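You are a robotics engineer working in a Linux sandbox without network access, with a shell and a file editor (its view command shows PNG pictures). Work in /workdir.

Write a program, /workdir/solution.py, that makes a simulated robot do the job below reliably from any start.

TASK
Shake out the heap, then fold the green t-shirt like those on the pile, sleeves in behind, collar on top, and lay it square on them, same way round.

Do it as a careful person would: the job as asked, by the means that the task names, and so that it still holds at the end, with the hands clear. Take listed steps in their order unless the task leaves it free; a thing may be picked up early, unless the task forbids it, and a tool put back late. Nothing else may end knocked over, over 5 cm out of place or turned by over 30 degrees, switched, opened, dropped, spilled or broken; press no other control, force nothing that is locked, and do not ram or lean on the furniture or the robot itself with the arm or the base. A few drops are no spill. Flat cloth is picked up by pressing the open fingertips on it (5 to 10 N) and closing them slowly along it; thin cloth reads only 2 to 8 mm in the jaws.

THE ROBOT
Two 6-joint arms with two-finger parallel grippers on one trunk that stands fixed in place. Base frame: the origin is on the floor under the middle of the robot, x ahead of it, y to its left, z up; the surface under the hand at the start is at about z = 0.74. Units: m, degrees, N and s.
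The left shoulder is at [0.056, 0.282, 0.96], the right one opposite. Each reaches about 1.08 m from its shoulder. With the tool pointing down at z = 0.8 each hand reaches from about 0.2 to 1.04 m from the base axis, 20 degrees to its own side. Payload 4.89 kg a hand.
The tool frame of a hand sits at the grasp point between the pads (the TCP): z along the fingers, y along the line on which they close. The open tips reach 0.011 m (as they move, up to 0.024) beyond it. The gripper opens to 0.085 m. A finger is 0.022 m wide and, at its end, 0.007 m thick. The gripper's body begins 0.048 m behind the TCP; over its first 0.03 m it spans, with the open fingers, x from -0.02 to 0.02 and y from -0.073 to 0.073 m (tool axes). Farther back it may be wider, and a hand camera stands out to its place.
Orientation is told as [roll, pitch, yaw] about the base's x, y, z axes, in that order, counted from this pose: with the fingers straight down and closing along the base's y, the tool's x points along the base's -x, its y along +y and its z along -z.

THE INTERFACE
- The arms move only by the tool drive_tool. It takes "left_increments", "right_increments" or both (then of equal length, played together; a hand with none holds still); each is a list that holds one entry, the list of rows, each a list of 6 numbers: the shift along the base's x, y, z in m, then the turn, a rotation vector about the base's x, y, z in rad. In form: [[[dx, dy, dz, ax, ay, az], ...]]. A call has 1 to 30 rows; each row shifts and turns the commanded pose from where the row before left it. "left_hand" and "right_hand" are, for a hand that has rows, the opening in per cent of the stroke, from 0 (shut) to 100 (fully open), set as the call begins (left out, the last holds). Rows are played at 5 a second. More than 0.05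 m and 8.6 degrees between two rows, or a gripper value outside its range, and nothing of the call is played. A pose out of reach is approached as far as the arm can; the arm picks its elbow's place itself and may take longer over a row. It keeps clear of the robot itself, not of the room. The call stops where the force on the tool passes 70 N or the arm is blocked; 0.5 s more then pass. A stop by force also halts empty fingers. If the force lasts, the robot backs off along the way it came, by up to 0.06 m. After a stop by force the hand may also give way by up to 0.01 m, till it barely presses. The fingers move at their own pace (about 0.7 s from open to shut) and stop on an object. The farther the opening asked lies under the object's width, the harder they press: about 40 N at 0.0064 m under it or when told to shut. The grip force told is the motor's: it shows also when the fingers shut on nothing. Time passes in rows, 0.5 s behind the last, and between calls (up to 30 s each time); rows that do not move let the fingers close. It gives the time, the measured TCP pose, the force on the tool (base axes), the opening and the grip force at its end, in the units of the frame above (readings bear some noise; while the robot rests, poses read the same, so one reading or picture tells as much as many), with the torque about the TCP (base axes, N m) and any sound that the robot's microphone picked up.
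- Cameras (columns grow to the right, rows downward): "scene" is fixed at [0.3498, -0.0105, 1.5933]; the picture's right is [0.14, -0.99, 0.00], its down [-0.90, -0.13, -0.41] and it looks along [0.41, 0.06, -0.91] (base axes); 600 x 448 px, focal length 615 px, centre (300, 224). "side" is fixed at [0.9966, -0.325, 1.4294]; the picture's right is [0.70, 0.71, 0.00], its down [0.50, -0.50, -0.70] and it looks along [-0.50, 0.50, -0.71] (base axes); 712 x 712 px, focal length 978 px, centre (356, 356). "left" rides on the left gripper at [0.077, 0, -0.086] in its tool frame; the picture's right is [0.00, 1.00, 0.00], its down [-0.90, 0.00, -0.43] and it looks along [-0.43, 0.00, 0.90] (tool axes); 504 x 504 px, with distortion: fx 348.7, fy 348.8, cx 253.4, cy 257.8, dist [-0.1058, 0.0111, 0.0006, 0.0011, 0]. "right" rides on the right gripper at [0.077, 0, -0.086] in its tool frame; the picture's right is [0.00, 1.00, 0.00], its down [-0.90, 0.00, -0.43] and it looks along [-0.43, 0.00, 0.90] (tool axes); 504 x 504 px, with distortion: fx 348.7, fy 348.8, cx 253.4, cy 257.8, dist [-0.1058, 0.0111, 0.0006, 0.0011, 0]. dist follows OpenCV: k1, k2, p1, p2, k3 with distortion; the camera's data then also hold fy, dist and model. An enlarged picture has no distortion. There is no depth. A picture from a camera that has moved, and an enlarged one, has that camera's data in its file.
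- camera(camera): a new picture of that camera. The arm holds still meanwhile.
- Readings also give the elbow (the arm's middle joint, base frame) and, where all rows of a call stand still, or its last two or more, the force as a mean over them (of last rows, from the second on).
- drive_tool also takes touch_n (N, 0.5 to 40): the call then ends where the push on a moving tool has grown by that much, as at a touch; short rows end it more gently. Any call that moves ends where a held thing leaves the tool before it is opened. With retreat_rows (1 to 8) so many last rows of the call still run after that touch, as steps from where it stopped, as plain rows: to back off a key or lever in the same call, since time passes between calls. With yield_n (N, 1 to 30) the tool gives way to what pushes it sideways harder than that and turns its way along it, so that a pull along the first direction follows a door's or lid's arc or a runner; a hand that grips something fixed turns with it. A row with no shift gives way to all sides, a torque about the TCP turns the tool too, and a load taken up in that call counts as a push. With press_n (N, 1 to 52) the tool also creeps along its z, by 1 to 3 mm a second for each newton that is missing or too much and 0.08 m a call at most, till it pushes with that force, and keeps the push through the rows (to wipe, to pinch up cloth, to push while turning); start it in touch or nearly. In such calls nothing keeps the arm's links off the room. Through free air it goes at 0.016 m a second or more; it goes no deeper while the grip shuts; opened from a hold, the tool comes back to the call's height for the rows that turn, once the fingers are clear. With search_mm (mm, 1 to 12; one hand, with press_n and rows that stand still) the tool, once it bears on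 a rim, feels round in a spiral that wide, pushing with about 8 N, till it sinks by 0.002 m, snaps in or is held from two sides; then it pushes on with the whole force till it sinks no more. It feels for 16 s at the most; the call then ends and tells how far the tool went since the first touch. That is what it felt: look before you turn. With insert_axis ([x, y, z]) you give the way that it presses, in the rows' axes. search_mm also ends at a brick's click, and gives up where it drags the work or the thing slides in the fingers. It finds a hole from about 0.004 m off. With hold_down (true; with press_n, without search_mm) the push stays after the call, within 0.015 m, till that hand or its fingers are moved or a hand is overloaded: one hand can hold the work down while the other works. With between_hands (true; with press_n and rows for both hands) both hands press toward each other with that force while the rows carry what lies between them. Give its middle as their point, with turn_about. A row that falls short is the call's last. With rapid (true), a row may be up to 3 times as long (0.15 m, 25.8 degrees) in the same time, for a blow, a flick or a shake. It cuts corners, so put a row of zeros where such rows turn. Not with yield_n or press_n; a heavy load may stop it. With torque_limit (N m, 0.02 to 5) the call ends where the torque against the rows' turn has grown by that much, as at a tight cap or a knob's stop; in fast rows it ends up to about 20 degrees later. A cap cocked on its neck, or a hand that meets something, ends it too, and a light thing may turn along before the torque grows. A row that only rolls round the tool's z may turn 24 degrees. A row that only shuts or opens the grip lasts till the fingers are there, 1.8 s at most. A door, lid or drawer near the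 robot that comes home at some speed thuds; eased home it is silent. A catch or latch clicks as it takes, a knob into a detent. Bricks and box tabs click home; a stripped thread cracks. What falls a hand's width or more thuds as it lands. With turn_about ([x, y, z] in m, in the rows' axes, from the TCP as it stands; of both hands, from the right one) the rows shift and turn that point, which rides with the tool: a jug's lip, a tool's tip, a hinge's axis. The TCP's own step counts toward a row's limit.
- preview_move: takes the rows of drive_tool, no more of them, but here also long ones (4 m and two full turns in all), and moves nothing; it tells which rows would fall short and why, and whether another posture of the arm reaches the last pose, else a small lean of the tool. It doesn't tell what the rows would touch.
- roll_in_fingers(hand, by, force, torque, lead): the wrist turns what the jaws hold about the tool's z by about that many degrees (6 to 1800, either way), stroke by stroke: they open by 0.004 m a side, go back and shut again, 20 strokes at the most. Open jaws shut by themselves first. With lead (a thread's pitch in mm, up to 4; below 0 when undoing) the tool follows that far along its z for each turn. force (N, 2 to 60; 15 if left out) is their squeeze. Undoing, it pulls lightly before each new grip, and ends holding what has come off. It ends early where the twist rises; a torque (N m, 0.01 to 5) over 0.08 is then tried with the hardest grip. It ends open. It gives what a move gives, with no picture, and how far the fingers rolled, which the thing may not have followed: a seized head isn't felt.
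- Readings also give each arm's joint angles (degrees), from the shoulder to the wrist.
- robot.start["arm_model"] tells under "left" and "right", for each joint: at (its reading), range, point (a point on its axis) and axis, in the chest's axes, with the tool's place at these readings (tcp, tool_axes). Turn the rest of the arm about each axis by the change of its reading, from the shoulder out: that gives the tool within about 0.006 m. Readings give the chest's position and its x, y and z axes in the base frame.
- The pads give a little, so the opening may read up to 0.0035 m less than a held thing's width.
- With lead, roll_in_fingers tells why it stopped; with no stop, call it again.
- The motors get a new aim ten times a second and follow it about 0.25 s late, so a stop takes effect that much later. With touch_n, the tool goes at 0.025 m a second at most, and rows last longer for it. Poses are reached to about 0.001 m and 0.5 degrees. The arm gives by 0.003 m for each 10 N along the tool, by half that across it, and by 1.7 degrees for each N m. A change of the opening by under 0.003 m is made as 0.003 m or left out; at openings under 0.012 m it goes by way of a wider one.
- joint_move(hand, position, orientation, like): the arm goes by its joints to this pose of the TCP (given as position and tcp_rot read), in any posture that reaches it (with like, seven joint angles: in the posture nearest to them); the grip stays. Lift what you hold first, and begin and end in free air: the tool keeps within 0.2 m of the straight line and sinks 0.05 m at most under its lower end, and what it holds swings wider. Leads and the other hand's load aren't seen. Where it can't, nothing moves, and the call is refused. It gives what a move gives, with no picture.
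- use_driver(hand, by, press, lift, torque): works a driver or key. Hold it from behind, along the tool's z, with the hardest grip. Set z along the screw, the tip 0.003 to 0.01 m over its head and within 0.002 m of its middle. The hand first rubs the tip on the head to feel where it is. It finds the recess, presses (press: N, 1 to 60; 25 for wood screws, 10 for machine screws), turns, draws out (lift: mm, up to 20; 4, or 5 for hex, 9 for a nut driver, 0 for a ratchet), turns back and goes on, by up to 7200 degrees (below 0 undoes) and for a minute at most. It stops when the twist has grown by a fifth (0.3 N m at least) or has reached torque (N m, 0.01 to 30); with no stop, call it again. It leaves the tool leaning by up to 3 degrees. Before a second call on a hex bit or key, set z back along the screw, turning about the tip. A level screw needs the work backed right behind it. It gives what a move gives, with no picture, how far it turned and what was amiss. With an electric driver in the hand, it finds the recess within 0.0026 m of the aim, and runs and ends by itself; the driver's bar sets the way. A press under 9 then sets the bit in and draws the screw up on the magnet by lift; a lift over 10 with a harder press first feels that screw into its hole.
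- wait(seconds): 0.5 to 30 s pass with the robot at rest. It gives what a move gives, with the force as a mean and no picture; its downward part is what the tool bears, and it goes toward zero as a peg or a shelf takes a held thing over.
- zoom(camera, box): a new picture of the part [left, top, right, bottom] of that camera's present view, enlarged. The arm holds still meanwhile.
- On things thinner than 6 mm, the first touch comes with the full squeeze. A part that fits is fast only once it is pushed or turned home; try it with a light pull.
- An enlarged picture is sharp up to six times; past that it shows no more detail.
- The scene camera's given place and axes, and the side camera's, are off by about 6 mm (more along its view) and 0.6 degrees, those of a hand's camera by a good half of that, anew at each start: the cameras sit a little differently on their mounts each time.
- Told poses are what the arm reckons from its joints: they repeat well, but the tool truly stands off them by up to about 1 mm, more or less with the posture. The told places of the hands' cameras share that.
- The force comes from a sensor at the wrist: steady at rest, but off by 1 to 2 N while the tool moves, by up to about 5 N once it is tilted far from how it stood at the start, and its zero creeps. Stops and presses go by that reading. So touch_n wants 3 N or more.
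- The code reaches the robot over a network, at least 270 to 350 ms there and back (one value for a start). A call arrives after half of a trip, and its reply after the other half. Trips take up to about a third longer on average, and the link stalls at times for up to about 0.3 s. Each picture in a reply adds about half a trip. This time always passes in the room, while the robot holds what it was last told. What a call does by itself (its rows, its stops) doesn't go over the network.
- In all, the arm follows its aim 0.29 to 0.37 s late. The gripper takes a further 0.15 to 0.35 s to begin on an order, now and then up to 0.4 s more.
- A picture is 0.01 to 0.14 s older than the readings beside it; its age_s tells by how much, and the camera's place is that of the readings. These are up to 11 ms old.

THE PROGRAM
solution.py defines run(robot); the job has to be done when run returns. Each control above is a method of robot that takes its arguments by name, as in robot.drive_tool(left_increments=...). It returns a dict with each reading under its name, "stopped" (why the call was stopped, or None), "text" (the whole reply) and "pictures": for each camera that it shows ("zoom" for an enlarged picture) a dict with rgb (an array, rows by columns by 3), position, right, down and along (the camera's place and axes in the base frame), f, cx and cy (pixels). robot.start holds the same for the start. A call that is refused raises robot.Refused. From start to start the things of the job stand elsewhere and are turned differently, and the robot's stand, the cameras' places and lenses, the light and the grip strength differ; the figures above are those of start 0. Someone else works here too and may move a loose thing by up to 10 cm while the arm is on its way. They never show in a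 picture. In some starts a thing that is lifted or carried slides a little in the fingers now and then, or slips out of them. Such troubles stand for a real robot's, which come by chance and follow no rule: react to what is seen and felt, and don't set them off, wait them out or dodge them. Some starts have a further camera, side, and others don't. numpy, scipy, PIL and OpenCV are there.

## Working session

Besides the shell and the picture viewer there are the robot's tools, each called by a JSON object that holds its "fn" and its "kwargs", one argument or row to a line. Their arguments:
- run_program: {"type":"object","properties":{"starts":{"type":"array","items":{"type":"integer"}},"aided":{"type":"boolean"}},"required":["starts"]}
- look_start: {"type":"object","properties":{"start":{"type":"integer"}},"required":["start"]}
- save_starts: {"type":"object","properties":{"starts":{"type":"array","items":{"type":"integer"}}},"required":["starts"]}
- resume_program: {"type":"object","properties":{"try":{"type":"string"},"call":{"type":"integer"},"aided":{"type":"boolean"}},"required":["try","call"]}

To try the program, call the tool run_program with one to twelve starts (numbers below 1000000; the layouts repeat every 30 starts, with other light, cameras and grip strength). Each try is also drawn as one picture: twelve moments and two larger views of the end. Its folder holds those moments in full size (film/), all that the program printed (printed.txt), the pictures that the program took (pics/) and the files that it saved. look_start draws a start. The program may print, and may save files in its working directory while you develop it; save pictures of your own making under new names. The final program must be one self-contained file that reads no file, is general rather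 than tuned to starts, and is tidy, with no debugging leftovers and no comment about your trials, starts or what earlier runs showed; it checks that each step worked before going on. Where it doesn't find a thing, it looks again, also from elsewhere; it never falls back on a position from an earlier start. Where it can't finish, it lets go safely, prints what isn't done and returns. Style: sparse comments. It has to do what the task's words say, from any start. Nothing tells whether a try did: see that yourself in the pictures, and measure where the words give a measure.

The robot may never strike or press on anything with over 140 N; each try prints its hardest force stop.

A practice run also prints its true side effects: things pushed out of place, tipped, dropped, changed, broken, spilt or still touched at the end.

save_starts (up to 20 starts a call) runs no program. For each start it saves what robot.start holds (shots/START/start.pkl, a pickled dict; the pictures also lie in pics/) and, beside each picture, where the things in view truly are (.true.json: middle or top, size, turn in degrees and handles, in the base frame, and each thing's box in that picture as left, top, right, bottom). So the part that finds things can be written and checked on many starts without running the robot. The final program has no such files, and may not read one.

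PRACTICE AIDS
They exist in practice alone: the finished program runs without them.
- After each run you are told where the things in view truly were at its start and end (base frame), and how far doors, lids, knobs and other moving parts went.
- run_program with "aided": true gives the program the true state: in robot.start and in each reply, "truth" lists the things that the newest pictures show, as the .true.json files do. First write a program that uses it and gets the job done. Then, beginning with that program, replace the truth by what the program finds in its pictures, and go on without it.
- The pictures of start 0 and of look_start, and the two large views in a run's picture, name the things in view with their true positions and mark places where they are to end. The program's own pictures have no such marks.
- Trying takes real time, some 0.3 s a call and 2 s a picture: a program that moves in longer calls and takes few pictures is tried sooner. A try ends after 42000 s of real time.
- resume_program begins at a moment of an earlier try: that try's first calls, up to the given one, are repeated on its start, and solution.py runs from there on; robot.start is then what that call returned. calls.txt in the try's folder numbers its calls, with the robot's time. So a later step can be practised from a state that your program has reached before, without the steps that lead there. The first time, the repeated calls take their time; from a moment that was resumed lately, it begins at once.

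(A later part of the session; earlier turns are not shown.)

```bash
cd /workdir; cat e2.py; cat keys.py; cat tv.py; cat sheet.py; cat vis.py
```

```text
# lay2, hem inward, side pinch, release tilt, transfer grasp, pile path
VAR={1:('fling',0,'across',0,'vert60','over'),11:('fling',1,'diag',25,'scoop','on'),3:('fling2',1,'along',0,'scoophold','over'),16:('fling2',0,'across',25,'vert85','on'),
     0:('slow',0,'diag',0,'scoop','over'),4:('slow',1,'along',0,'vert60','on'),9:('fling',1,'along',25,'scoophold','on'),12:('slow',0,'diag',25,'vert85','over'),
     5:('slow',1,'diag',25,'vert40','on'),26:('fling2',0,'along',0,'scoophold','over'),23:('slow',1,'across',0,'vert60','over'),2:('drag',0,'diag',25,'scoop','on')}
def run(robot):
    g=Rig(robot); no=start_no(robot); lay2,inw,sidep,rel,tg,ppath=VAR[no]; g.say(no,VAR[no])
    T={x['name']:x for x in robot.start['truth']}
    t=g.shirt(); c=np.array(t['centre'][:2]); sg=1 if t['neck'][0]>c[0] else -1
    bl=T['folded blue t-shirt']; bd=T['linen board']
    pc=(np.array(bl['centre'][:2])*2+np.array(T['folded yellow t-shirt']['centre'][:2]))/3; pu=dirv(bl['yaw']+89); PZ=0.79
    bu=dirv(bd['yaw']+90); ymax=bd['centre'][1]+0.125*abs(bu[1])+0.11*abs(bu[0])
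    edge=round((c[0]-0.25)/0.05)*0.05; X0=max(edge,0.42); Y0=max(ymax+0.015,-0.13); g.say('X0,Y0',X0,Y0)
    PARK=(np.array([0.5,-0.3,1.05]),rot())
    def pair(mid,z,w,a,yaw,**k):
        """a: turn of the pair from left-right"""
        G={h:v3(np.asarray(mid)+s*w/2*dirv(90+a),z) for h,s in (('left',1),('right',-1))}
        return reach({h:(G[h],rot(0,0,clampyaw(h,G[h],yaw[h]+a))) for h in HANDS})
    def release(hs,centre,tag,w=45,back=None):
        legs=[{h:g.cmd[h] for h in hs},reach({h:(tips(g,h)+UP*0.08,g.cmd[h][1]) for h in hs})]
        g.go(*legs,tag=tag+'_op',grip={h:w/0.85 for h in hs},rapid=True)
        g.go({'right':carry('right',tips(g,'right')+[-0.12,-0.12,0.12],g.cmd['right'][1]),'left':carry('left',tips(g,'left')+[-0.03,0.03,0.12],g.cmd['left'][1])},{'left':look_pose(centre),'right':PARK},tag=tag+'_look',grip={'left':100},rapid=True)
        p=g.cam('left',tag); g.cam('side',tag); return p
    # cuffs
    W=lambda x,y:c+sg*(np.array([x,y])-[0.703,0.079])
    ga=(W(0.749,-0.028),(0.0,1)); gb=(W(0.640,0.173),(-1,1))
    G={'right':ga,'left':gb} if sg>0 else {'right':gb,'left':ga}
    P=pinch_poses({h:pinch_options(h,G[h][0],G[h][1],0.042,near=10) for h in HANDS})
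    g.say({h:P[h][2:] for h in HANDS})
    pinch(g,P,0.042,'cuff',high=0.14)
    a0=ang(G['left'][0]-G['right'][0])-90; yaw={h:P[h][2]-a0 for h in HANDS}
    xc=X0+0.175; mid=np.array([min(xc,0.7),Y0+0.08])
    g.go({h:carry(h,tips(g,h)+UP*0.1,g.cmd[h][1],0.795) for h in HANDS},pair((c+mid)/2,1.0,0.32,a0/2,yaw),pair(mid,1.13,0.40,-10,yaw),tag='lift')
    d=v3(dirv(80),0)
    g.go({h:g.cmd[h][0]+s*0.06*d for h,s in (('left',1),('right',-1))}|{'n':6},tag='stretch',touch_n=3.5)
    w=np.linalg.norm(tips(g,'left')-tips(g,'right'))-0.012; g.say('width',w)
    y1=Y0+0.04
    shake=[pair(mid,1.2,w,-10,yaw),{},pair(mid,1.1,w-0.05,-10,yaw),{}]*2
    g.go(*shake,*[pair(mid+(np.array([xc,y1])-mid)*k/5,1.12,w,-10-80*k/5,yaw)|{'n':2} for k in range(1,6)],tag='shake',rapid=True)
    g.go(*[pair([xc,y1+s],z,w,-90,yaw,most=80 if z>0.85 else 45) for s,z in ((0.01,1.05),(0.12,0.95),(0.24,0.84),(0.34,0.765))],tag='lay1')
    release(HANDS,[xc,y1+0.17],'lay1')
    # hem
    t=g.shirt(g.tr); H=np.array(t['own_corners'])[:2,:2]; M=H.mean(0); u=unit(np.array(t['neck'][:2])-M)
    e=unit(H[1]-H[0]); u=perp(e)*np.sign(perp(e)@u)
    down=e[0]*u[1]-e[1]*u[0]<0; g.say('face down',down)
    C={'left':H[0],'right':H[1]}   # corner 0 has to end at the left when face down, hem near
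    C={'left':H[1],'right':H[0]}
    out={h:unit(unit(C[h]-M)-u) for h in HANDS}
    a0=wrap(ang(C['left']-C['right'])-90); g.say('a0',a0)
    P=pinch_poses({h:pinch_options(h,C[h]-0.010*out[h],out[h],0.04,near=a0*0.3+(-20 if h=='left' else 20)) for h in HANDS})
    g.say({h:P[h][2:] for h in HANDS})
    pinch(g,P,0.04,'hem',inward={h:-0.012*out[h] for h in HANDS} if inw else None,first=reach({h:(v3(C[h]+0.05*out[h],0.98),P[h][1]) for h in HANDS}))
    w=np.linalg.norm(tips(g,'left')-tips(g,'right'))-(0 if inw else 0.008); g.say('width',w)
    yaw={h:P[h][2]-a0 for h in HANDS}; m0=(tips(g,'left')+tips(g,'right'))[:2]/2
    yc=Y0+0.25; xh=X0+0.035
    m1=m0+0.08*u; m2=np.array([0.5 if 'fling' in lay2 else min(xh+0.42,0.9),yc]); 
    if 'fling' in lay2: m2[0]=xh-0.1
    legs=[pair(m0+0.02*u,0.84,w,a0,yaw),pair(m1,1.0,w,a0*0.85,yaw)]+[pair(m1+(m2-m1)*k/4,min(1.21,1.05+0.08*k),w,a0*0.85*(1-k/4),yaw) for k in range(1,5)]
    g.go(*legs,{'n':2},tag='lift2')
    g.cam('side','hang2')
    if lay2=='slow': g.go(*[pair([min(xh+s,m2[0]),yc],z,w,0,yaw) for s,z in ((0.41,1.15),(0.28,1.0),(0.14,0.87),(0,0.765))],tag='lay2')
    if lay2=='drag': g.go(*[pair([min(xh+s,m2[0]),yc],z,w,0,yaw) for s,z in ((0.41,1.15),(0.24,1.0),(0.08,0.87),(0,0.765))],tag='lay2')
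    if lay2=='fling': g.go(*[pair([xh+s,yc],z,w,0,yaw) for s,z in ((0.03,1.22),(0.16,1.21),(0.27,1.16),(0.26,1.05),(0.19,0.94),(0.11,0.86),(0.05,0.80),(0.02,0.775),(0,0.765))],tag='lay2',rapid=True)
    if lay2=='fling2': g.go(*[pair([xh+s,yc],z,w,0,yaw) for s,z in ((0.03,1.22),(0.16,1.22),(0.28,1.19),(0.20,1.09),(0.13,0.97),(0.08,0.86),(0.04,0.79),(0,0.765))],tag='lay2',rapid=True)
    pic=release(HANDS,[xh+0.2,yc],'lay2')
    # sides
    t=g.shirt(g.tr); H=np.array(t['own_corners'])[:2,:2]; M=H.mean(0); N=np.array(t['neck'][:2]); u=unit(N-M); v=perp(u)
    for s in (1,-1):
        t=g.shirt(g.tr); H=np.array(t['own_corners'])[:2,:2]
        pts=green_pts(pic,0.746,M+0.2*u); L=(pts-M)@u; Vv=(pts-M)@v*s
        hc=H[np.argmax((H-M)@v*s)]
        sc=Vv+0.15*L; sc[L<0.2]=-1; top=pts[sc>sc.max()-0.008].mean(0)
        so=unit(s*v-0.2*u); ho={'diag':unit(s*v-u),'across':s*v,'along':u}[sidep]
        hp={'diag':hc-0.010*ho,'across':hc-0.008*s*v+0.016*u,'along':hc-0.013*s*v+0.014*u}[sidep]
        sp=top-0.008*so
        if sidep=='along': sp=top-0.012*so-0.01*u; so=perp(so)
        P=pinch_poses({'right':pinch_options('right',hp,ho,0.036,near=30),'left':pinch_options('left',sp,so,0.036,near=0)})
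        g.say('side',s,'hem',hp.round(3),'sleeve',sp.round(3),{h:P[h][2:] for h in HANDS})
        pinch(g,P,0.036,'side%d'%s,first=reach({h:(P[h][0]+UP*0.16,P[h][1]) for h in HANDS}))
        G0={h:tips(g,h)[:2] for h in HANDS}; line=0.099; legs=[]
        for f in np.linspace(0,180,10)[1:]:
            leg={}
            for h in HANDS:
                r=(G0[h]-M)@v*s-line-0.008
                q=G0[h]-s*v*r*(1-np.cos(np.radians(f)))
                z=TZ+0.008+max(r,0.05)*0.85*np.sin(np.radians(f))+(0.010 if h=='right' else 0.018)*f/180
                leg[h]=(v3(q,z),turn(v3(u,0)*s,rel*f/180)@g.cmd[h][1])
            legs.append(reach(leg))
        g.go(*legs,tag='fold%d'%s)
        pic=release(HANDS,M+0.2*u,'fold%d'%s,w=32)
    # half
    pts=green_pts(pic,0.75,M+0.2*u); L=(pts-M)@u; Vv=(pts-M)@v
    k=L<0.08; vl,vr=np.percentile(Vv[k],[99,1]); l0=np.percentile(L[abs(Vv)<0.07],0.5); l1=np.percentile(L,99.7)
    g.say('strip',vl,vr,l0,l1)
    P=pinch_poses({h:pinch_options(h,M+(l0+0.010)*u+vv*v,u,0.04,near=ang(u)-90*s,tilt0=14,free=25) for h,s,vv in (('left',1,vl-0.027),('right',-1,vr+0.027))})
    g.say({h:P[h][2:] for h in HANDS})
    pinch(g,P,0.04,'half',first={h:carry(h,P[h][0]+UP*0.16+v3(v,0)*s*0.04,P[h][1]) for h,s in (('left',1),('right',-1))})
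    G0={h:tips(g,h)[:2] for h in HANDS}; r=(l1-l0)-0.229-0.012
    D=max(0.02,G0['right'][0]+2*r-0.83); legs=[]
    for h in HANDS: G0[h]=G0[h]-D*u
    legs.append({h:carry(h,v3(G0[h]+0.8*D*u,TZ+0.025),g.cmd[h][1],0.795,40) for h in HANDS})
    for f in np.linspace(0,180,11):
        legs.append(reach({h:(v3(G0[h]+u*r*(1-np.cos(np.radians(f))),TZ+0.025+r*0.8*np.sin(np.radians(f))+0.01*f/180),turn(v3(v,0),rel*f/180*0.6)@g.cmd[h][1]) for h in HANDS}))
    g.go(*legs,tag='half')
    cen=M+(l1-D-0.115)*u
    pic=release(HANDS,cen,'half',w=35)
    # transfer
    pts=green_pts(pic,0.755,cen); L=(pts-cen)@u; Vv=(pts-cen)@v
    l0=np.percentile(L[abs(Vv)<0.04],0.5); l1=np.percentile(L,99.7); vl,vr=np.percentile(Vv[L<l0+0.08],[99,1]); g.say('packet',l0,l1,vl,vr)
    F=cen+l0*u+(vl+vr)/2*v; h='right'; LP=(np.array([0.5,0.45,1.05]),rot())
    if tg.startswith('vert'):
        wd=int(tg[4:])/1000
        P={h:pinch_pose(h,F+(wd/2-0.016)*u,u,wd,z=TZ+0.004,near=ang(u)+90,free=10)}; g.say(P[h][2:])
        pinch(g,P,wd,'grab',first={'left':LP,'right':carry(h,P[h][0]+UP*0.16,P[h][1])},force=8); th=25; inset=0.012
    else:
        wd=0.06; th=52; R=turn(v3(v,0),-th)@rot(0,0,ang(u)+90); yl=R[:,1]*np.sign(-R[2,1])
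        def at(s,dz=0): return v3(F+s*u,TZ+dz)-tip(wd)*R[:,2]-(wd/2+0.007)*yl
        if tg=='scoophold':
            Q=pinch_pose('left',F+0.16*u,u,0.0,z=TZ+0.022,near=ang(u)-90,tilt0=20,free=10)
            g.go({'left':(Q[0]+UP*0.1,Q[1]),h:(at(-0.04,0.12),R)},{'left':(Q[0]+UP*0.01,Q[1]),h:(at(-0.03,0.012),R)}|{'n':2},tag='scoop_to',grip={h:wd/0.00085,'left':0},rapid=True)
            g.go({'left':Q[0]-UP*0.025}|{'n':3},tag='holddn',touch_n=3)
        else: g.go({'left':LP,h:(at(-0.04,0.12),R)},{h:(at(-0.03,0.012),R)}|{'n':2},tag='scoop_to',grip={h:wd/0.00085},rapid=True)
        g.go({h:at(-0.03,-0.01)}|{'n':2},tag='touch',touch_n=3)
        dz=g.pos(h)[2]-at(0)[2]; g.say('dz',dz)
        g.go({h:at(0.035,dz+0.0003)}|{'n':5},tag='slide'); g.cam('side','slide')
        g.hold([h],1,'scoop_sh',{h:0}); inset=0.02
        if tg=='scoophold': g.go({'left':g.cmd['left'][0]+UP*0.1},{'left':LP},tag='lift_l',rapid=True)
    g.cam('side','grab')
    G0=tips(g,h)[:2]; y0=ang(u)+90; y1=ang(pu)-90; pv=v3(perp(pu),0)
    far=pc+0.1145*pu; ZH=PZ+0.27
    path={'on':((0.03,0.25),(0.0,0.21),(-0.07,0.15),(-0.15,0.08),(-0.229+inset,0.022)),'over':((0.07,0.25),(0.04,0.17),(-0.03,0.11),(-0.12,0.06),(-0.229+inset,0.022))}[ppath]
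    S=far+path[0][0]*pu; a=G0+0.15*u
    legs=[{h:carry(h,v3(G0+0.02*u,TZ+0.09),turn(v3(v,0),-(th-15) if th>30 else 0)@rot(0,0,y0))},{h:carry(h,v3(a,TZ+0.25),rot(0,0,y0))}]
    legs+=[{h:carry(h,v3(a+(S-a)*k/6,ZH),rot(0,0,y0+(y1-y0)*k/6))} for k in range(1,7)]
    g.go(*legs,{'n':2},tag='carry'); g.cam('side','hang'); g.cam('scene','hang')
    g.go(*[{h:carry(h,v3(far+s*pu,PZ+z),turn(pv,-th*k/4)@rot(0,0,y1)),'step':0.03} for k,(s,z) in enumerate(path)],tag='place')
    g.cam('scene','place')
    p,R=g.cmd[h]
    g.go({h:g.cmd[h]},{h:p-0.04*R[:,2]-0.02*v3(pu,0),'n':2},{h:p+[-0.1,0,0.12]},tag='let',grip={h:35},rapid=True)
    g.go({h:carry(h,v3(pc,1.05),rot(0,15,ang(pu)),most=0)},tag='look',grip={h:100},rapid=True)
    g.cam('right','end'); g.cam('scene','end'); g.cam('side','end')
KEYS={0: (0.6692, 0.27, 1.0439, 0.693, -0.2273, 0.9358), 1: (0.6854, 0.3949, 0.9653, 0.6565, -0.1828, 0.9584), 2: (0.5496, 0.1107, 0.9918, 0.6344, -0.4135, 0.9359), 3: (0.6294, 0.4137, 0.9557, 0.5445, -0.1337, 0.9684), 4: (0.5497, 0.2497, 0.982, 0.5997, -0.2771, 0.9567), 5: (0.5483, 0.1168, 0.9694, 0.6679, -0.4193, 1.0091), 6: (0.59, 0.1704, 0.9981, 0.5813, -0.2516, 1.0349), 7: (0.5694, 0.2992, 0.9638, 0.6756, -0.2421, 0.9986), 8: (0.575, 0.2085, 0.9686, 0.5181, -0.3154, 0.9719), 9: (0.5779, 0.1837, 1.0227, 0.5711, -0.2482, 1.009), 10: (0.6173, 0.2802, 0.9733, 0.6349, -0.2912, 1.0369), 11: (0.6836, 0.3089, 0.9535, 0.663, -0.2362, 0.9846), 12: (0.6369, 0.2309, 1.0047, 0.6302, -0.1955, 1.0328), 13: (0.6355, 0.277, 1.0269, 0.5872, -0.3167, 1.0099), 14: (0.6802, 0.2741, 1.0074, 0.6863, -0.3063, 1.011), 15: (0.575, 0.2667, 1.032, 0.6533, -0.3188, 1.0294), 16: (0.6163, 0.386, 0.9948, 0.696, -0.1492, 0.9486), 17: (0.5346, 0.1693, 1.0399, 0.6851, -0.305, 0.941), 18: (0.6194, 0.3782, 0.9535, 0.7049, -0.3109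, 0.9821), 19: (0.5659, 0.1983, 0.9996, 0.6566, -0.4235, 0.9934), 20: (0.6399, 0.3233, 1.0254, 0.5852, -0.2039, 1.0165), 21: (0.6825, 0.309, 1.0375, 0.5481, -0.2338, 1.012), 22: (0.7146, 0.356, 1.0273, 0.5382, -0.1584, 0.9771), 23: (0.7045, 0.1965, 0.9758, 0.6732, -0.2618, 0.9354), 24: (0.5461, 0.1278, 0.9985, 0.7049, -0.3661, 0.9939), 25: (0.6161, 0.2741, 1.0056, 0.6279, -0.2669, 1.0186), 26: (0.5379, 0.1585, 1.0113, 0.6117, -0.3404, 1.0125), 27: (0.6219, 0.2813, 1.0222, 0.534, -0.1738, 0.9967), 28: (0.6075, 0.163, 0.9949, 0.5931, -0.3272, 0.9991), 29: (0.7183, 0.2733, 0.9784, 0.5582, -0.2543, 0.9578)}

def start_no(robot):
    v=np.r_[robot.start['left_position'],robot.start['right_position']]
    return min(KEYS,key=lambda k:np.abs(np.array(KEYS[k])-v).sum())
"""tv.py RUN TAG [cols] : rectified top views centred on the green cloth"""
import sys,glob,cv2,numpy as np
from vis import *
from sheet import sheet
def view(f,z=0.746,half=0.31,res=0.0016):
    c=loadc(f); t=top(c,z,0.1,1.4,-0.8,0.9,0.004).astype(float)
    m=((t[...,1]-t[...,0])/(t[...,1]+t[...,0]+8)>0.16)&(t[...,1]>1.03*t[...,2])
    n,lab,st,cen=cv2.connectedComponentsWithStats(m.astype(np.uint8))
    if n<2: x,y=0.7,0.2
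    else:
        k=1+np.argmax(st[1:,4]); x=1.4-(st[k,1]+st[k,3]/2)*0.004; y=0.9-(st[k,0]+st[k,2]/2)*0.004
    return grid(top(c,z,x-half,x+half,y-half,y+half,res),x+half,y+half,res,0.1)
if __name__=='__main__':
    fs=[]
    for tag in sys.argv[2].split(','): fs+=glob.glob(f'runs/{sys.argv[1]}/c*_{tag}.png')
    fs.sort(key=lambda f:(int(f.split('_start')[1].split('/')[0]),f))
    half=float(sys.argv[4]) if len(sys.argv)>4 else 0.31; z=float(sys.argv[5]) if len(sys.argv)>5 else 0.746
    px=int(sys.argv[6]) if len(sys.argv)>6 else 380
    sheet([view(f,z,half,2*half/px) for f in fs],int(sys.argv[3]),px,labels=[f.split('_start')[1][:-4] for f in fs])
import sys,glob,cv2,numpy as np
def sheet(files,cols,h=400,out='pics/v.png',labels=None):
    ims=[]
    for i,f in enumerate(files):
        im=cv2.imread(f) if isinstance(f,str) else f
        if im is None: im=np.zeros((h,h,3),np.uint8)
        im=cv2.resize(im,(int(im.shape[1]*h/im.shape[0]),h),interpolation=cv2.INTER_AREA)
        lab=labels[i] if labels else (f.split('_start')[-1].replace('.png','') if isinstance(f,str) else '')
        cv2.putText(im,lab,(5,20),0,0.55,(0,0,255),2); ims.append(im)
    w=max(i.shape[1] for i in ims); ims=[np.pad(i,((0,0),(0,w-i.shape[1]),(0,0))) for i in ims]
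    while len(ims)%cols: ims.append(ims[0]*0)
    cv2.imwrite(out,np.vstack([np.hstack(ims[i:i+cols]) for i in range(0,len(ims),cols)]))
if __name__=='__main__':
    fs=[]
    for a in sys.argv[3:]: fs+=sorted(glob.glob(a))
    sheet(fs,int(sys.argv[1]),int(sys.argv[2]))
import numpy as np, cv2
def project(c,P):
    d=P-np.asarray(c['position'])
    z=d@np.asarray(c['along']); z=np.where(z>1e-3,z,np.nan)
    x=d@np.asarray(c['right'])/z; y=d@np.asarray(c['down'])/z
    if 'dist' in c:
        k1,k2,p1,p2,k3=c['dist']; r2=x*x+y*y
        g=1+k1*r2+k2*r2*r2+k3*r2**3
        g=np.where(r2<1.6,g,np.nan)
        x,y=x*g+2*p1*x*y+p2*(r2+2*x*x), y*g+p1*(r2+2*y*y)+2*p2*x*y
    return np.stack([c['cx']+c['f']*x,c['cy']+c.get('fy',c['f'])*y],-1)
def top(c,z=0.74,x0=0.1,x1=1.4,y0=-0.8,y1=0.9,res=0.004):
    xs=np.arange(x1,x0,-res); ys=np.arange(y1,y0,-res)
    X,Y=np.meshgrid(xs,ys,indexing='ij')
    uv=np.nan_to_num(project(c,np.stack([X,Y,np.full_like(X,z)],-1)),nan=-10).astype(np.float32)
    return cv2.remap(c['rgb'],uv[...,0],uv[...,1],cv2.INTER_LINEAR)
import json
def load(path):
    c=json.load(open(path.replace('.png','.json'))); c['rgb']=cv2.imread(path)[:,:,::-1].copy(); return c
def grid(im,x1,y1,res,step=0.05):
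    im=im[:,:,::-1].copy(); H,W=im.shape[:2]
    for x in np.arange(np.floor(x1/step)*step,x1-H*res,-step):
        r=int(round((x1-x)/res)); cv2.line(im,(0,r),(10,r),(0,255,255),1); cv2.putText(im,'%.2f'%x,(12,r+4),0,0.35,(0,255,255),1)
        for y in np.arange(np.floor(y1/step)*step,y1-W*res,-step):
            cv2.circle(im,(int(round((y1-y)/res)),r),1,(0,255,255),-1)
    for y in np.arange(np.floor(y1/step)*step,y1-W*res,-step):
        c=int(round((y1-y)/res)); cv2.line(im,(c,0),(c,10),(0,255,255),1); cv2.putText(im,'%.2f'%y,(c-12,22),0,0.35,(0,255,255),1)
    return im
import pickle
def loadc(path):
    c=pickle.load(open(path.replace('.png','.pkl'),'rb')); c['rgb']=cv2.imread(path)[:,:,::-1].copy(); return c
```

```bash
cd /workdir; python3 tv.py '006_*' fold1_left,fold-1_left,half_left 6 0.27 0.746 330; cat runs/006_start12/log.txt | cut -c1-260; ls runs/006_start12
```

```text
12 ('slow', 0, 'diag', 25, 'vert85', 'over')
X0,Y0 0.45 -0.13
{'left': (0, 0), 'right': (45, 0)}
1 cuff_to  t=1.7 r=22 | [0.651, 0.168, 0.779] F[0.4, -0.1, 0.3] op42.0 | [0.76, -0.033, 0.779] F[0.6, -0.3, 0.4] op42.0 
       own [[0.776, 0.065, 0.741], [0.704, 0.056, 0.741], [0.648, 0.158, 0.741], [0.752, -0.016, 0.741]] neck [0.613, 0.083, 0.745] open 0.2 top 0.851
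2 cuff_pr  t=3.5 r=168 | [0.651, 0.168, 0.764] F[-1.8, 0.1, 9.1] op42.5 | [0.76, -0.033, 0.765] F[0.4, -0.7, 9.4] op42.5 
       own [[0.776, 0.065, 0.741], [0.704, 0.056, 0.741], [0.645, 0.157, 0.741], [0.752, -0.016, 0.74]] neck [0.613, 0.083, 0.745] open 0.2 top 0.851
3 cuff_sh  t=5.4 r=364 | [0.651, 0.167, 0.767] F[1.3, -1.3, 6.9] op2.9 | [0.76, -0.032, 0.767] F[-1.1, 0.2, 8.6] op2.4 
       own [[0.776, 0.065, 0.741], [0.704, 0.06, 0.741], [0.646, 0.167, 0.741], [0.763, -0.026, 0.74]] neck [0.612, 0.082, 0.745] open 0.21 top 0.847
4 lift     t=9.0 r=587 | [0.659, 0.148, 1.146] F[0.2, -0.5, -0.2] op2.9 | [0.59, -0.248, 1.146] F[1.1, 0.1, -0.1] op2.4 
       own [[0.59, -0.166, 0.8], [0.635, 0.124, 0.82], [0.654, 0.152, 1.12], [0.591, -0.244, 1.11]] neck [0.597, -0.041, 0.993] open 0.2 top 1.135
5 stretch  t=12.2 r=719 | [0.668, 0.194, 1.146] F[-0.4, -3.0, -0.6] op2.9 | [0.581, -0.294, 1.145] F[1.1, 2.5, -0.3] op2.4 STOP stopped in row 6 (right hand): the force on the tool changed by as much as 
       own [[0.611, -0.167, 0.846], [0.672, 0.113, 0.861], [0.663, 0.198, 1.12], [0.585, -0.288, 1.115]] neck [0.627, -0.054, 1.053] open 0.17 top 1.141
width 0.4841327188356434
6 shake    t=17.3 r=950 | [0.858, -0.082, 1.137] F[-1.1, 0.6, -1.9] op2.9 | [0.383, -0.091, 1.14] F[2.6, -0.7, 0.0] op2.4 
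       own [[0.505, -0.107, 0.833], [0.794, -0.091, 0.845], [0.872, -0.086, 1.114], [0.389, -0.092, 1.109]] neck [0.623, -0.089, 1.036] open 0.16 top 1.13
7 lay1     t=19.9 r=1072 | [0.865, 0.091, 0.915] F[-1.2, -0.4, -0.2] op2.9 | [0.383, 0.066, 0.937] F[1.9, 0.1, 0.0] op2.4 
       own [[0.51, -0.084, 0.745], [0.801, -0.063, 0.75], [0.87, 0.096, 0.889], [0.389, 0.065, 0.905]] neck [0.619, 0.075, 0.823] open 0.45 top 0.922
   OFF left [0.867 0.25  0.785]
   OFF right [0.383 0.25  0.785]
8 lay1_op  t=22.0 r=1179 | [0.865, 0.092, 0.995] F[-0.2, -0.3, -0.5] op44.9 | [0.383, 0.066, 1.001] F[0.2, 0.2, 0.1] op44.9 
       own [[0.506, -0.089, 0.745], [0.799, -0.057, 0.75], [0.817, 0.107, 0.741], [0.446, 0.053, 0.679]] neck [0.599, 0.094, 0.742] open 0.46 top 0.796
   OFF right [0.383 0.066 1.017]
9 lay1_look t=23.9 r=1257 | [0.85, 0.106, 1.055] F[0.0, 0.1, -0.1] op84.7 | [0.374, 0.056, 1.01] F[0.3, 0.1, 0.4] op44.9 
       own [[0.506, -0.089, 0.745], [0.799, -0.057, 0.75], [0.817, 0.107, 0.741], [0.438, 0.052, 0.679]] neck [0.599, 0.094, 0.742] open 0.46 top 0.796
   OFF left [0.605 0.08  1.2  ]
   OFF right [ 0.5  -0.3   1.05]
10 cam left lay1 own [[0.506, -0.089, 0.745], [0.799, -0.057, 0.75], [0.817, 0.107, 0.741], [0.438, 0.052, 0.679]] neck [0.599, 0.094, 0.742] open 0.46 top 0.796
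11 cam side lay1 own [[0.506, -0.089, 0.745], [0.799, -0.057, 0.75], [0.817, 0.107, 0.741], [0.438, 0.052, 0.679]] neck [0.599, 0.094, 0.742] open 0.46 top 0.796
face down False
a0 -83.76714379640384
{'left': (-129, 0), 'right': (-39, 0)}
12 hem_to   t=27.5 r=1279 | [0.792, -0.051, 0.779] F[0.3, 0.0, 0.3] op40.0 | [0.512, -0.081, 0.778] F[1.1, 0.3, 0.7] op39.6 
       own [[0.506, -0.089, 0.745], [0.799, -0.057, 0.75], [0.817, 0.107, 0.741], [0.437, 0.052, 0.679]] neck [0.599, 0.094, 0.742] open 0.46 top 0.796
13 hem_pr   t=29.3 r=1340 | [0.792, -0.051, 0.764] F[-0.9, 0.3, 11.8] op40.5 | [0.513, -0.08, 0.764] F[-0.4, 0.3, 9.4] op40.5 
       own [[0.508, -0.087, 0.745], [0.798, -0.056, 0.752], [0.817, 0.107, 0.741], [0.438, 0.052, 0.679]] neck [0.599, 0.094, 0.742] open 0.46 top 0.796
14 hem_sh   t=31.1 r=1448 | [0.791, -0.051, 0.766] F[-2.8, 1.5, 8.1] op2.9 | [0.513, -0.08, 0.766] F[2.9, 0.5, 8.2] op3.5 
       own [[0.512, -0.078, 0.751], [0.791, -0.051, 0.751], [0.818, 0.108, 0.741], [0.435, 0.055, 0.682]] neck [0.603, 0.09, 0.742] open 0.46 top 0.795
width 0.27079979211965055
15 lift2    t=36.8 r=1706 | [0.893, 0.256, 1.224] F[1.7, -0.6, -1.3] op2.9 | [0.887, -0.022, 1.222] F[2.2, 0.6, -0.6] op3.3 
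       own [[0.895, -0.019, 1.209], [0.899, 0.256, 1.211], [0.844, 0.297, 0.873], [0.905, -0.059, 0.859]] neck [0.918, 0.108, 0.795] open 0.13 top 1.224
16 cam side hang2 own [[0.895, -0.019, 1.208], [0.899, 0.256, 1.21], [0.843, 0.314, 0.878], [0.894, -0.055, 0.857]] neck [0.903, 0.109, 0.794] open 0.15 top 1.224
17 lay2     t=41.4 r=1883 | [0.486, 0.255, 0.781] F[0.2, -0.2, 0.4] op2.9 | [0.483, -0.016, 0.782] F[1.1, 0.2, 0.2] op3.3 
       own [[0.482, -0.018, 0.766], [0.485, 0.256, 0.766], [0.731, 0.311, 0.741], [0.789, -0.068, 0.775]] neck [0.857, 0.11, 0.742] open 0.83 top 0.78
18 lay2_op  t=43.6 r=1949 | [0.486, 0.255, 0.861] F[0.1, -0.3, 0.1] op44.9 | [0.484, -0.016, 0.862] F[0.6, -0.4, -0.9] op45.5 
       own [[0.482, -0.019, 0.763], [0.501, 0.26, 0.757], [0.731, 0.311, 0.741], [0.79, -0.068, 0.774]] neck [0.857, 0.11, 0.742] open 0.83 top 0.78
19 lay2_look t=45.9 r=1958 | [0.666, 0.12, 1.196] F[-0.9, 0.2, -0.2] op84.7 | [0.499, -0.302, 1.047] F[0.1, 0.5, 0.2] op45.5 
       own [[0.482, -0.019, 0.763], [0.501, 0.26, 0.757], [0.731, 0.311, 0.741], [0.79, -0.068, 0.774]] neck [0.857, 0.11, 0.742] open 0.83 top 0.78
20 cam left lay2 own [[0.482, -0.019, 0.763], [0.501, 0.26, 0.757], [0.731, 0.311, 0.741], [0.79, -0.068, 0.774]] neck [0.857, 0.11, 0.742] open 0.83 top 0.78
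21 cam side lay2 own [[0.482, -0.019, 0.763], [0.501, 0.26, 0.757], [0.731, 0.311, 0.741], [0.79, -0.068, 0.774]] neck [0.857, 0.11, 0.742] open 0.83 top 0.78
side 1 hem [0.508 0.253] sleeve [0.742 0.32 ] {'left': (10, 0), 'right': (43, 0)}
22 side1_to t=49.6 r=1986 | [0.742, 0.32, 0.775] F[0.4, 0.0, 0.2] op35.6 | [0.506, 0.252, 0.777] F[1.1, 0.2, 0.0] op36.3 
       own [[0.481, -0.018, 0.763], [0.503, 0.263, 0.754], [0.731, 0.311, 0.741], [0.79, -0.068, 0.774]] neck [0.857, 0.11, 0.742] open 0.83 top 0.78
23 side1_pr t=52.0 r=2075 | [0.744, 0.32, 0.764] F[-1.9, -0.6, 9.6] op36.3 | [0.507, 0.253, 0.766] F[-0.2, 0.2, 9.7] op36.3 
       own [[0.481, -0.018, 0.763], [0.502, 0.264, 0.748], [0.731, 0.311, 0.741], [0.79, -0.068, 0.774]] neck [0.857, 0.11, 0.742] open 0.83 top 0.78
24 side1_sh t=58.2 r=2363 | [0.744, 0.32, 0.766] F[0.7, -1.2, 6.0] op2.4 | [0.506, 0.253, 0.767] F[-1.1, -1.2, 7.4] op4.0 
       own [[0.48, -0.016, 0.762], [0.508, 0.255, 0.752], [0.73, 0.318, 0.741], [0.786, -0.063, 0.775]] neck [0.852, 0.117, 0.742] open 0.83 top 0.779
25 fold1    t=61.1 r=2483 | [0.737, 0.112, 0.781] F[1.2, -1.0, -0.2] op2.4 | [0.505, 0.192, 0.774] F[-0.3, 1.5, 1.6] op3.5 
       own [[0.48, -0.016, 0.762], [0.506, 0.2, 0.761], [0.724, 0.121, 0.757], [0.786, -0.063, 0.775]] neck [0.852, 0.117, 0.742] open 0.69 top 0.779
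26 fold1_op t=62.9 r=2537 | [0.737, 0.112, 0.861] F[0.8, -1.5, 0.1] op32.3 | [0.504, 0.192, 0.853] F[-0.1, 0.4, 0.0] op31.7 
       own [[0.479, -0.016, 0.762], [0.504, 0.215, 0.767], [0.723, 0.12, 0.747], [0.786, -0.063, 0.775]] neck [0.852, 0.117, 0.742] open 0.7 top 0.779
27 fold1_look t=65.1 r=2551 | [0.67, 0.115, 1.197] F[-0.4, -0.2, 0.4] op85.1 | [0.5, -0.301, 1.047] F[0.1, -0.3, -0.6] op31.7 
       own [[0.479, -0.016, 0.762], [0.504, 0.215, 0.767], [0.723, 0.12, 0.747], [0.786, -0.063, 0.775]] neck [0.852, 0.117, 0.742] open 0.7 top 0.779
28 cam left fold1 own [[0.479, -0.016, 0.762], [0.504, 0.215, 0.767], [0.723, 0.12, 0.747], [0.786, -0.063, 0.775]] neck [0.852, 0.117, 0.742] open 0.7 top 0.779
29 cam side fold1 own [[0.479, -0.016, 0.762], [0.504, 0.215, 0.767], [0.723, 0.12, 0.747], [0.786, -0.063, 0.775]] neck [0.852, 0.117, 0.742] open 0.7 top 0.779
side -1 hem [ 0.486 -0.009] sleeve [ 0.778 -0.072] {'left': (-13, 0), 'right': (-47, 0)}
30 side-1_to t=68.8 r=2585 | [0.777, -0.072, 0.776] F[0.1, 0.1, 0.3] op36.1 | [0.486, -0.009, 0.776] F[0.3, -0.7, 0.9] op36.1 
       own [[0.482, -0.017, 0.754], [0.504, 0.215, 0.767], [0.723, 0.12, 0.747], [0.787, -0.06, 0.757]] neck [0.852, 0.117, 0.742] open 0.7 top 0.775
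31 side-1_pr t=70.6 r=2649 | [0.778, -0.072, 0.766] F[-0.5, 1.3, 9.3] op36.7 | [0.487, -0.01, 0.768] F[-0.5, -0.1, 8.9] op36.1 
       own [[0.487, -0.017, 0.744], [0.504, 0.215, 0.767], [0.723, 0.12, 0.747], [0.787, -0.063, 0.745]] neck [0.851, 0.116, 0.742] open 0.7 top 0.775
32 side-1_sh t=76.6 r=2877 | [0.778, -0.073, 0.768] F[-0.7, 0.8, 7.2] op4.8 | [0.487, -0.01, 0.769] F[-1.2, -1.2, 6.6] op4.0 
       own [[0.493, -0.013, 0.744], [0.504, 0.215, 0.767], [0.723, 0.117, 0.747], [0.785, -0.072, 0.745]] neck [0.849, 0.11, 0.742] open 0.68 top 0.775
33 fold-1   t=79.7 r=3074 | [0.782, 0.092, 0.78] F[-1.0, 1.0, -0.1] op4.4 | [0.488, 0.046, 0.774] F[1.4, -1.5, 1.6] op3.5 
       own [[0.493, 0.031, 0.752], [0.504, 0.215, 0.767], [0.723, 0.117, 0.747], [0.788, 0.082, 0.759]] neck [0.85, 0.111, 0.742] open 0.54 top 0.779
34 fold-1_op t=81.5 r=3188 | [0.782, 0.092, 0.86] F[-0.3, 0.6, 0.0] op31.7 | [0.488, 0.045, 0.853] F[1.6, -1.1, 0.0] op32.3 
       own [[0.504, 0.026, 0.759], [0.505, 0.216, 0.767], [0.723, 0.117, 0.747], [0.787, 0.094, 0.755]] neck [0.85, 0.111, 0.742] open 0.54 top 0.779
35 fold-1_look t=84.5 r=3217 | [0.67, 0.115, 1.195] F[-0.7, -0.2, 0.4] op85.1 | [0.499, -0.299, 1.047] F[0.6, -0.2, 0.0] op32.3 
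       own [[0.504, 0.026, 0.759], [0.505, 0.216, 0.767], [0.723, 0.117, 0.747], [0.787, 0.094, 0.755]] neck [0.85, 0.111, 0.742] open 0.54 top 0.779
36 cam left fold-1 own [[0.504, 0.026, 0.759], [0.505, 0.216, 0.767], [0.723, 0.117, 0.747], [0.787, 0.094, 0.755]] neck [0.85, 0.111, 0.742] open 0.54 top 0.779
37 cam side fold-1 own [[0.504, 0.026, 0.759], [0.505, 0.216, 0.767], [0.723, 0.117, 0.747], [0.787, 0.094, 0.755]] neck [0.85, 0.111, 0.742] open 0.54 top 0.779
strip 0.11217191691262261 -0.10394001892448257 -0.027536382482780463 0.35778682745732493
{'left': (-92, 14), 'right': (88, 14)}
38 half_to  t=89.2 r=3295 | [0.476, 0.211, 0.776] F[-0.7, 0.8, 0.4] op40.0 | [0.471, 0.04, 0.777] F[-0.4, 0.7, 0.5] op40.5 
       own [[0.5, 0.03, 0.751], [0.502, 0.218, 0.751], [0.723, 0.117, 0.747], [0.787, 0.094, 0.755]] neck [0.85, 0.111, 0.742] open 0.55 top 0.778
39 half_pr  t=91.0 r=3381 | [0.478, 0.208, 0.767] F[0.9, 1.6, 9.6] op40.7 | [0.472, 0.044, 0.768] F[0.8, 0.6, 7.7] op41.1 
       own [[0.498, 0.032, 0.745], [0.502, 0.216, 0.744], [0.723, 0.117, 0.747], [0.787, 0.094, 0.755]] neck [0.85, 0.111, 0.742] open 0.54 top 0.778
40 half_sh  t=92.8 r=3490 | [0.478, 0.208, 0.77] F[1.0, 0.6, 7.7] op3.5 | [0.472, 0.043, 0.77] F[1.1, 1.3, 7.9] op4.4 
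       own [[0.484, 0.033, 0.745], [0.486, 0.216, 0.745], [0.708, 0.118, 0.747], [0.774, 0.097, 0.754]] neck [0.843, 0.11, 0.742] open 0.55 top 0.778
41 half     t=96.4 r=3671 | [0.75, 0.2, 0.79] F[-1.4, -0.4, 0.4] op3.5 | [0.744, 0.034, 0.79] F[0.3, 0.3, 0.3] op4.0 
       own [[0.733, 0.024, 0.749], [0.756, 0.205, 0.763], [0.696, 0.118, 0.747], [0.761, 0.097, 0.753]] neck [0.831, 0.109, 0.742] open 0.33 top 0.801
42 half_op  t=98.4 r=3754 | [0.75, 0.201, 0.87] F[-1.8, 0.3, -0.2] op35.6 | [0.744, 0.034, 0.87] F[-0.9, 0.6, -0.3] op35.2 
       own [[0.731, 0.023, 0.751], [0.768, 0.209, 0.757], [0.696, 0.118, 0.747], [0.761, 0.097, 0.753]] neck [0.831, 0.109, 0.742] open 0.33 top 0.796
43 half_look t=100.8 r=3775 | [0.672, 0.113, 1.197] F[-0.1, 0.2, 0.4] op85.1 | [0.499, -0.3, 1.047] F[-0.2, 0.3, 0.5] op35.2 
       own [[0.731, 0.023, 0.751], [0.768, 0.209, 0.757], [0.696, 0.118, 0.747], [0.761, 0.097, 0.753]] neck [0.831, 0.109, 0.742] open 0.33 top 0.796
44 cam left half own [[0.731, 0.023, 0.751], [0.768, 0.209, 0.757], [0.696, 0.118, 0.747], [0.761, 0.097, 0.753]] neck [0.831, 0.109, 0.742] open 0.33 top 0.796
45 cam side half own [[0.731, 0.023, 0.751], [0.768, 0.209, 0.757], [0.696, 0.118, 0.747], [0.761, 0.097, 0.753]] neck [0.831, 0.109, 0.742] open 0.33 top 0.796
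packet -0.11728928420618846 0.11539367286447641 0.11984016235080915 -0.0960879915777236
(88, 0)
46 grab_to  t=104.6 r=3802 | [0.499, 0.45, 1.047] F[0.7, 0.0, -0.1] op85.1 | [0.622, 0.128, 0.768] F[0.1, 0.1, 0.6] op85.1 
       own [[0.731, 0.023, 0.751], [0.768, 0.209, 0.757], [0.696, 0.118, 0.747], [0.761, 0.097, 0.753]] neck [0.831, 0.109, 0.742] open 0.33 top 0.796
47 grab_pr  t=106.4 r=3869 | [0.499, 0.45, 1.047] F[0.3, 0.0, -0.1] op85.1 | [0.624, 0.129, 0.754] F[2.4, -0.4, 7.3] op86.0 
       own [[0.731, 0.023, 0.752], [0.768, 0.209, 0.758], [0.695, 0.118, 0.747], [0.761, 0.098, 0.754]] neck [0.831, 0.109, 0.742] open 0.33 top 0.793
48 grab_sh  t=110.2 r=4125 | [0.498, 0.45, 1.047] F[0.1, 0.2, 0.0] op85.1 | [0.623, 0.129, 0.769] F[-0.3, -0.7, 7.6] op6.8 
       own [[0.702, 0.031, 0.752], [0.729, 0.215, 0.756], [0.658, 0.121, 0.747], [0.725, 0.108, 0.753]] neck [0.797, 0.12, 0.742] open 0.3 top 0.794
49 cam side grab own [[0.702, 0.031, 0.752], [0.729, 0.215, 0.756], [0.658, 0.121, 0.747], [0.725, 0.108, 0.753]] neck [0.797, 0.12, 0.742] open 0.3 top 0.794
50 carry    t=117.9 r=4761 | [0.499, 0.45, 1.047] F[0.3, 0.4, 0.2] op85.1 | [0.861, -0.318, 1.074] F[0.2, 0.3, -1.0] op6.4 
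       own [[0.836, -0.25, 0.874], [0.842, -0.393, 0.912], [0.859, -0.312, 1.008], [0.863, -0.308, 0.895]] neck [0.858, -0.314, 0.868] open 0.13 top 1.086
51 carry    t=119.5 r=4843 | [0.499, 0.45, 1.047] F[0.4, 0.1, 0.1] op85.1 | [0.865, -0.337, 1.075] F[0.4, -0.1, -1.0] op6.4 
       own [[0.846, -0.274, 0.873], [0.836, -0.412, 0.914], [0.863, -0.331, 1.008], [0.865, -0.332, 0.892]] neck [0.867, -0.34, 0.868] open 0.13 top 1.087
52 cam side hang own [[0.839, -0.272, 0.874], [0.838, -0.413, 0.914], [0.863, -0.331, 1.008], [0.864, -0.33, 0.891]] neck [0.867, -0.337, 0.868] open 0.13 top 1.087
53 cam scene hang own [[0.843, -0.27, 0.874], [0.838, -0.411, 0.913], [0.864, -0.33, 1.008], [0.865, -0.329, 0.891]] neck [0.869, -0.334, 0.868] open 0.13 top 1.087
54 place    t=124.9 r=5134 | [0.499, 0.45, 1.047] F[0.0, 0.0, 0.5] op85.1 | [0.571, -0.332, 0.825] F[2.2, -0.5, -0.4] op6.4 
       own [[0.759, -0.254, 0.793], [0.706, -0.421, 0.791], [0.621, -0.325, 0.807], [0.74, -0.34, 0.792]] neck [0.756, -0.355, 0.798] open 0.27 top 0.854
55 cam scene place own [[0.759, -0.254, 0.793], [0.706, -0.421, 0.791], [0.621, -0.325, 0.807], [0.74, -0.34, 0.792]] neck [0.756, -0.355, 0.798] open 0.27 top 0.854
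56 let      t=127.7 r=5203 | [0.499, 0.45, 1.047] F[-0.2, -0.3, -0.2] op85.1 | [0.471, -0.332, 0.944] F[1.7, -0.9, -0.3] op29.3 
       own [[0.759, -0.254, 0.792], [0.706, -0.421, 0.791], [0.623, -0.325, 0.808], [0.74, -0.34, 0.792]] neck [0.756, -0.355, 0.797] open 0.28 top 0.859
57 look     t=129.7 r=5265 | [0.499, 0.451, 1.047] F[0.3, -0.4, -0.2] op85.1 | [0.687, -0.334, 1.063] F[0.0, 0.1, -0.5] op85.1 
       own [[0.759, -0.254, 0.792], [0.706, -0.421, 0.791], [0.623, -0.325, 0.808], [0.74, -0.34, 0.792]] neck [0.756, -0.355, 0.797] open 0.28 top 0.859
58 cam right end own [[0.759, -0.254, 0.792], [0.706, -0.421, 0.791], [0.623, -0.325, 0.808], [0.74, -0.34, 0.792]] neck [0.756, -0.355, 0.797] open 0.28 top 0.859
59 cam scene end own [[0.759, -0.254, 0.792], [0.706, -0.421, 0.791], [0.623, -0.325, 0.808], [0.74, -0.34, 0.792]] neck [0.756, -0.355, 0.797] open 0.28 top 0.859
60 cam side end own [[0.759, -0.254, 0.792], [0.706, -0.421, 0.791], [0.623, -0.325, 0.808], [0.74, -0.34, 0.792]] neck [0.756, -0.355, 0.797] open 0.28 top 0.859
c01_lay1_left.pkl
c01_lay1_left.png
c02_lay1_side.pkl
c02_lay1_side.png
c03_hang2_side.pkl
c03_hang2_side.png
c04_lay2_left.pkl
c04_lay2_left.png
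c05_lay2_side.pkl
c05_lay2_side.png
c06_fold1_left.pkl
c06_fold1_left.png
c07_fold1_side.pkl
c07_fold1_side.png
c08_fold-1_left.pkl
c08_fold-1_left.png
c09_fold-1_side.pkl
c09_fold-1_side.png
c10_half_left.pkl
c10_half_left.png
c11_half_side.pkl
c11_half_side.png
c12_grab_side.pkl
c12_grab_side.png
c13_hang_side.pkl
c13_hang_side.png
c14_hang_scene.pkl
c14_hang_scene.png
c15_place_scene.pkl
c15_place_scene.png
c16_end_right.pkl
c16_end_right.png
c17_end_scene.pkl
c17_end_scene.png
c18_end_side.pkl
c18_end_side.png
calls.txt
film
film.png
log.txt
pics
printed.txt
solution.py
```

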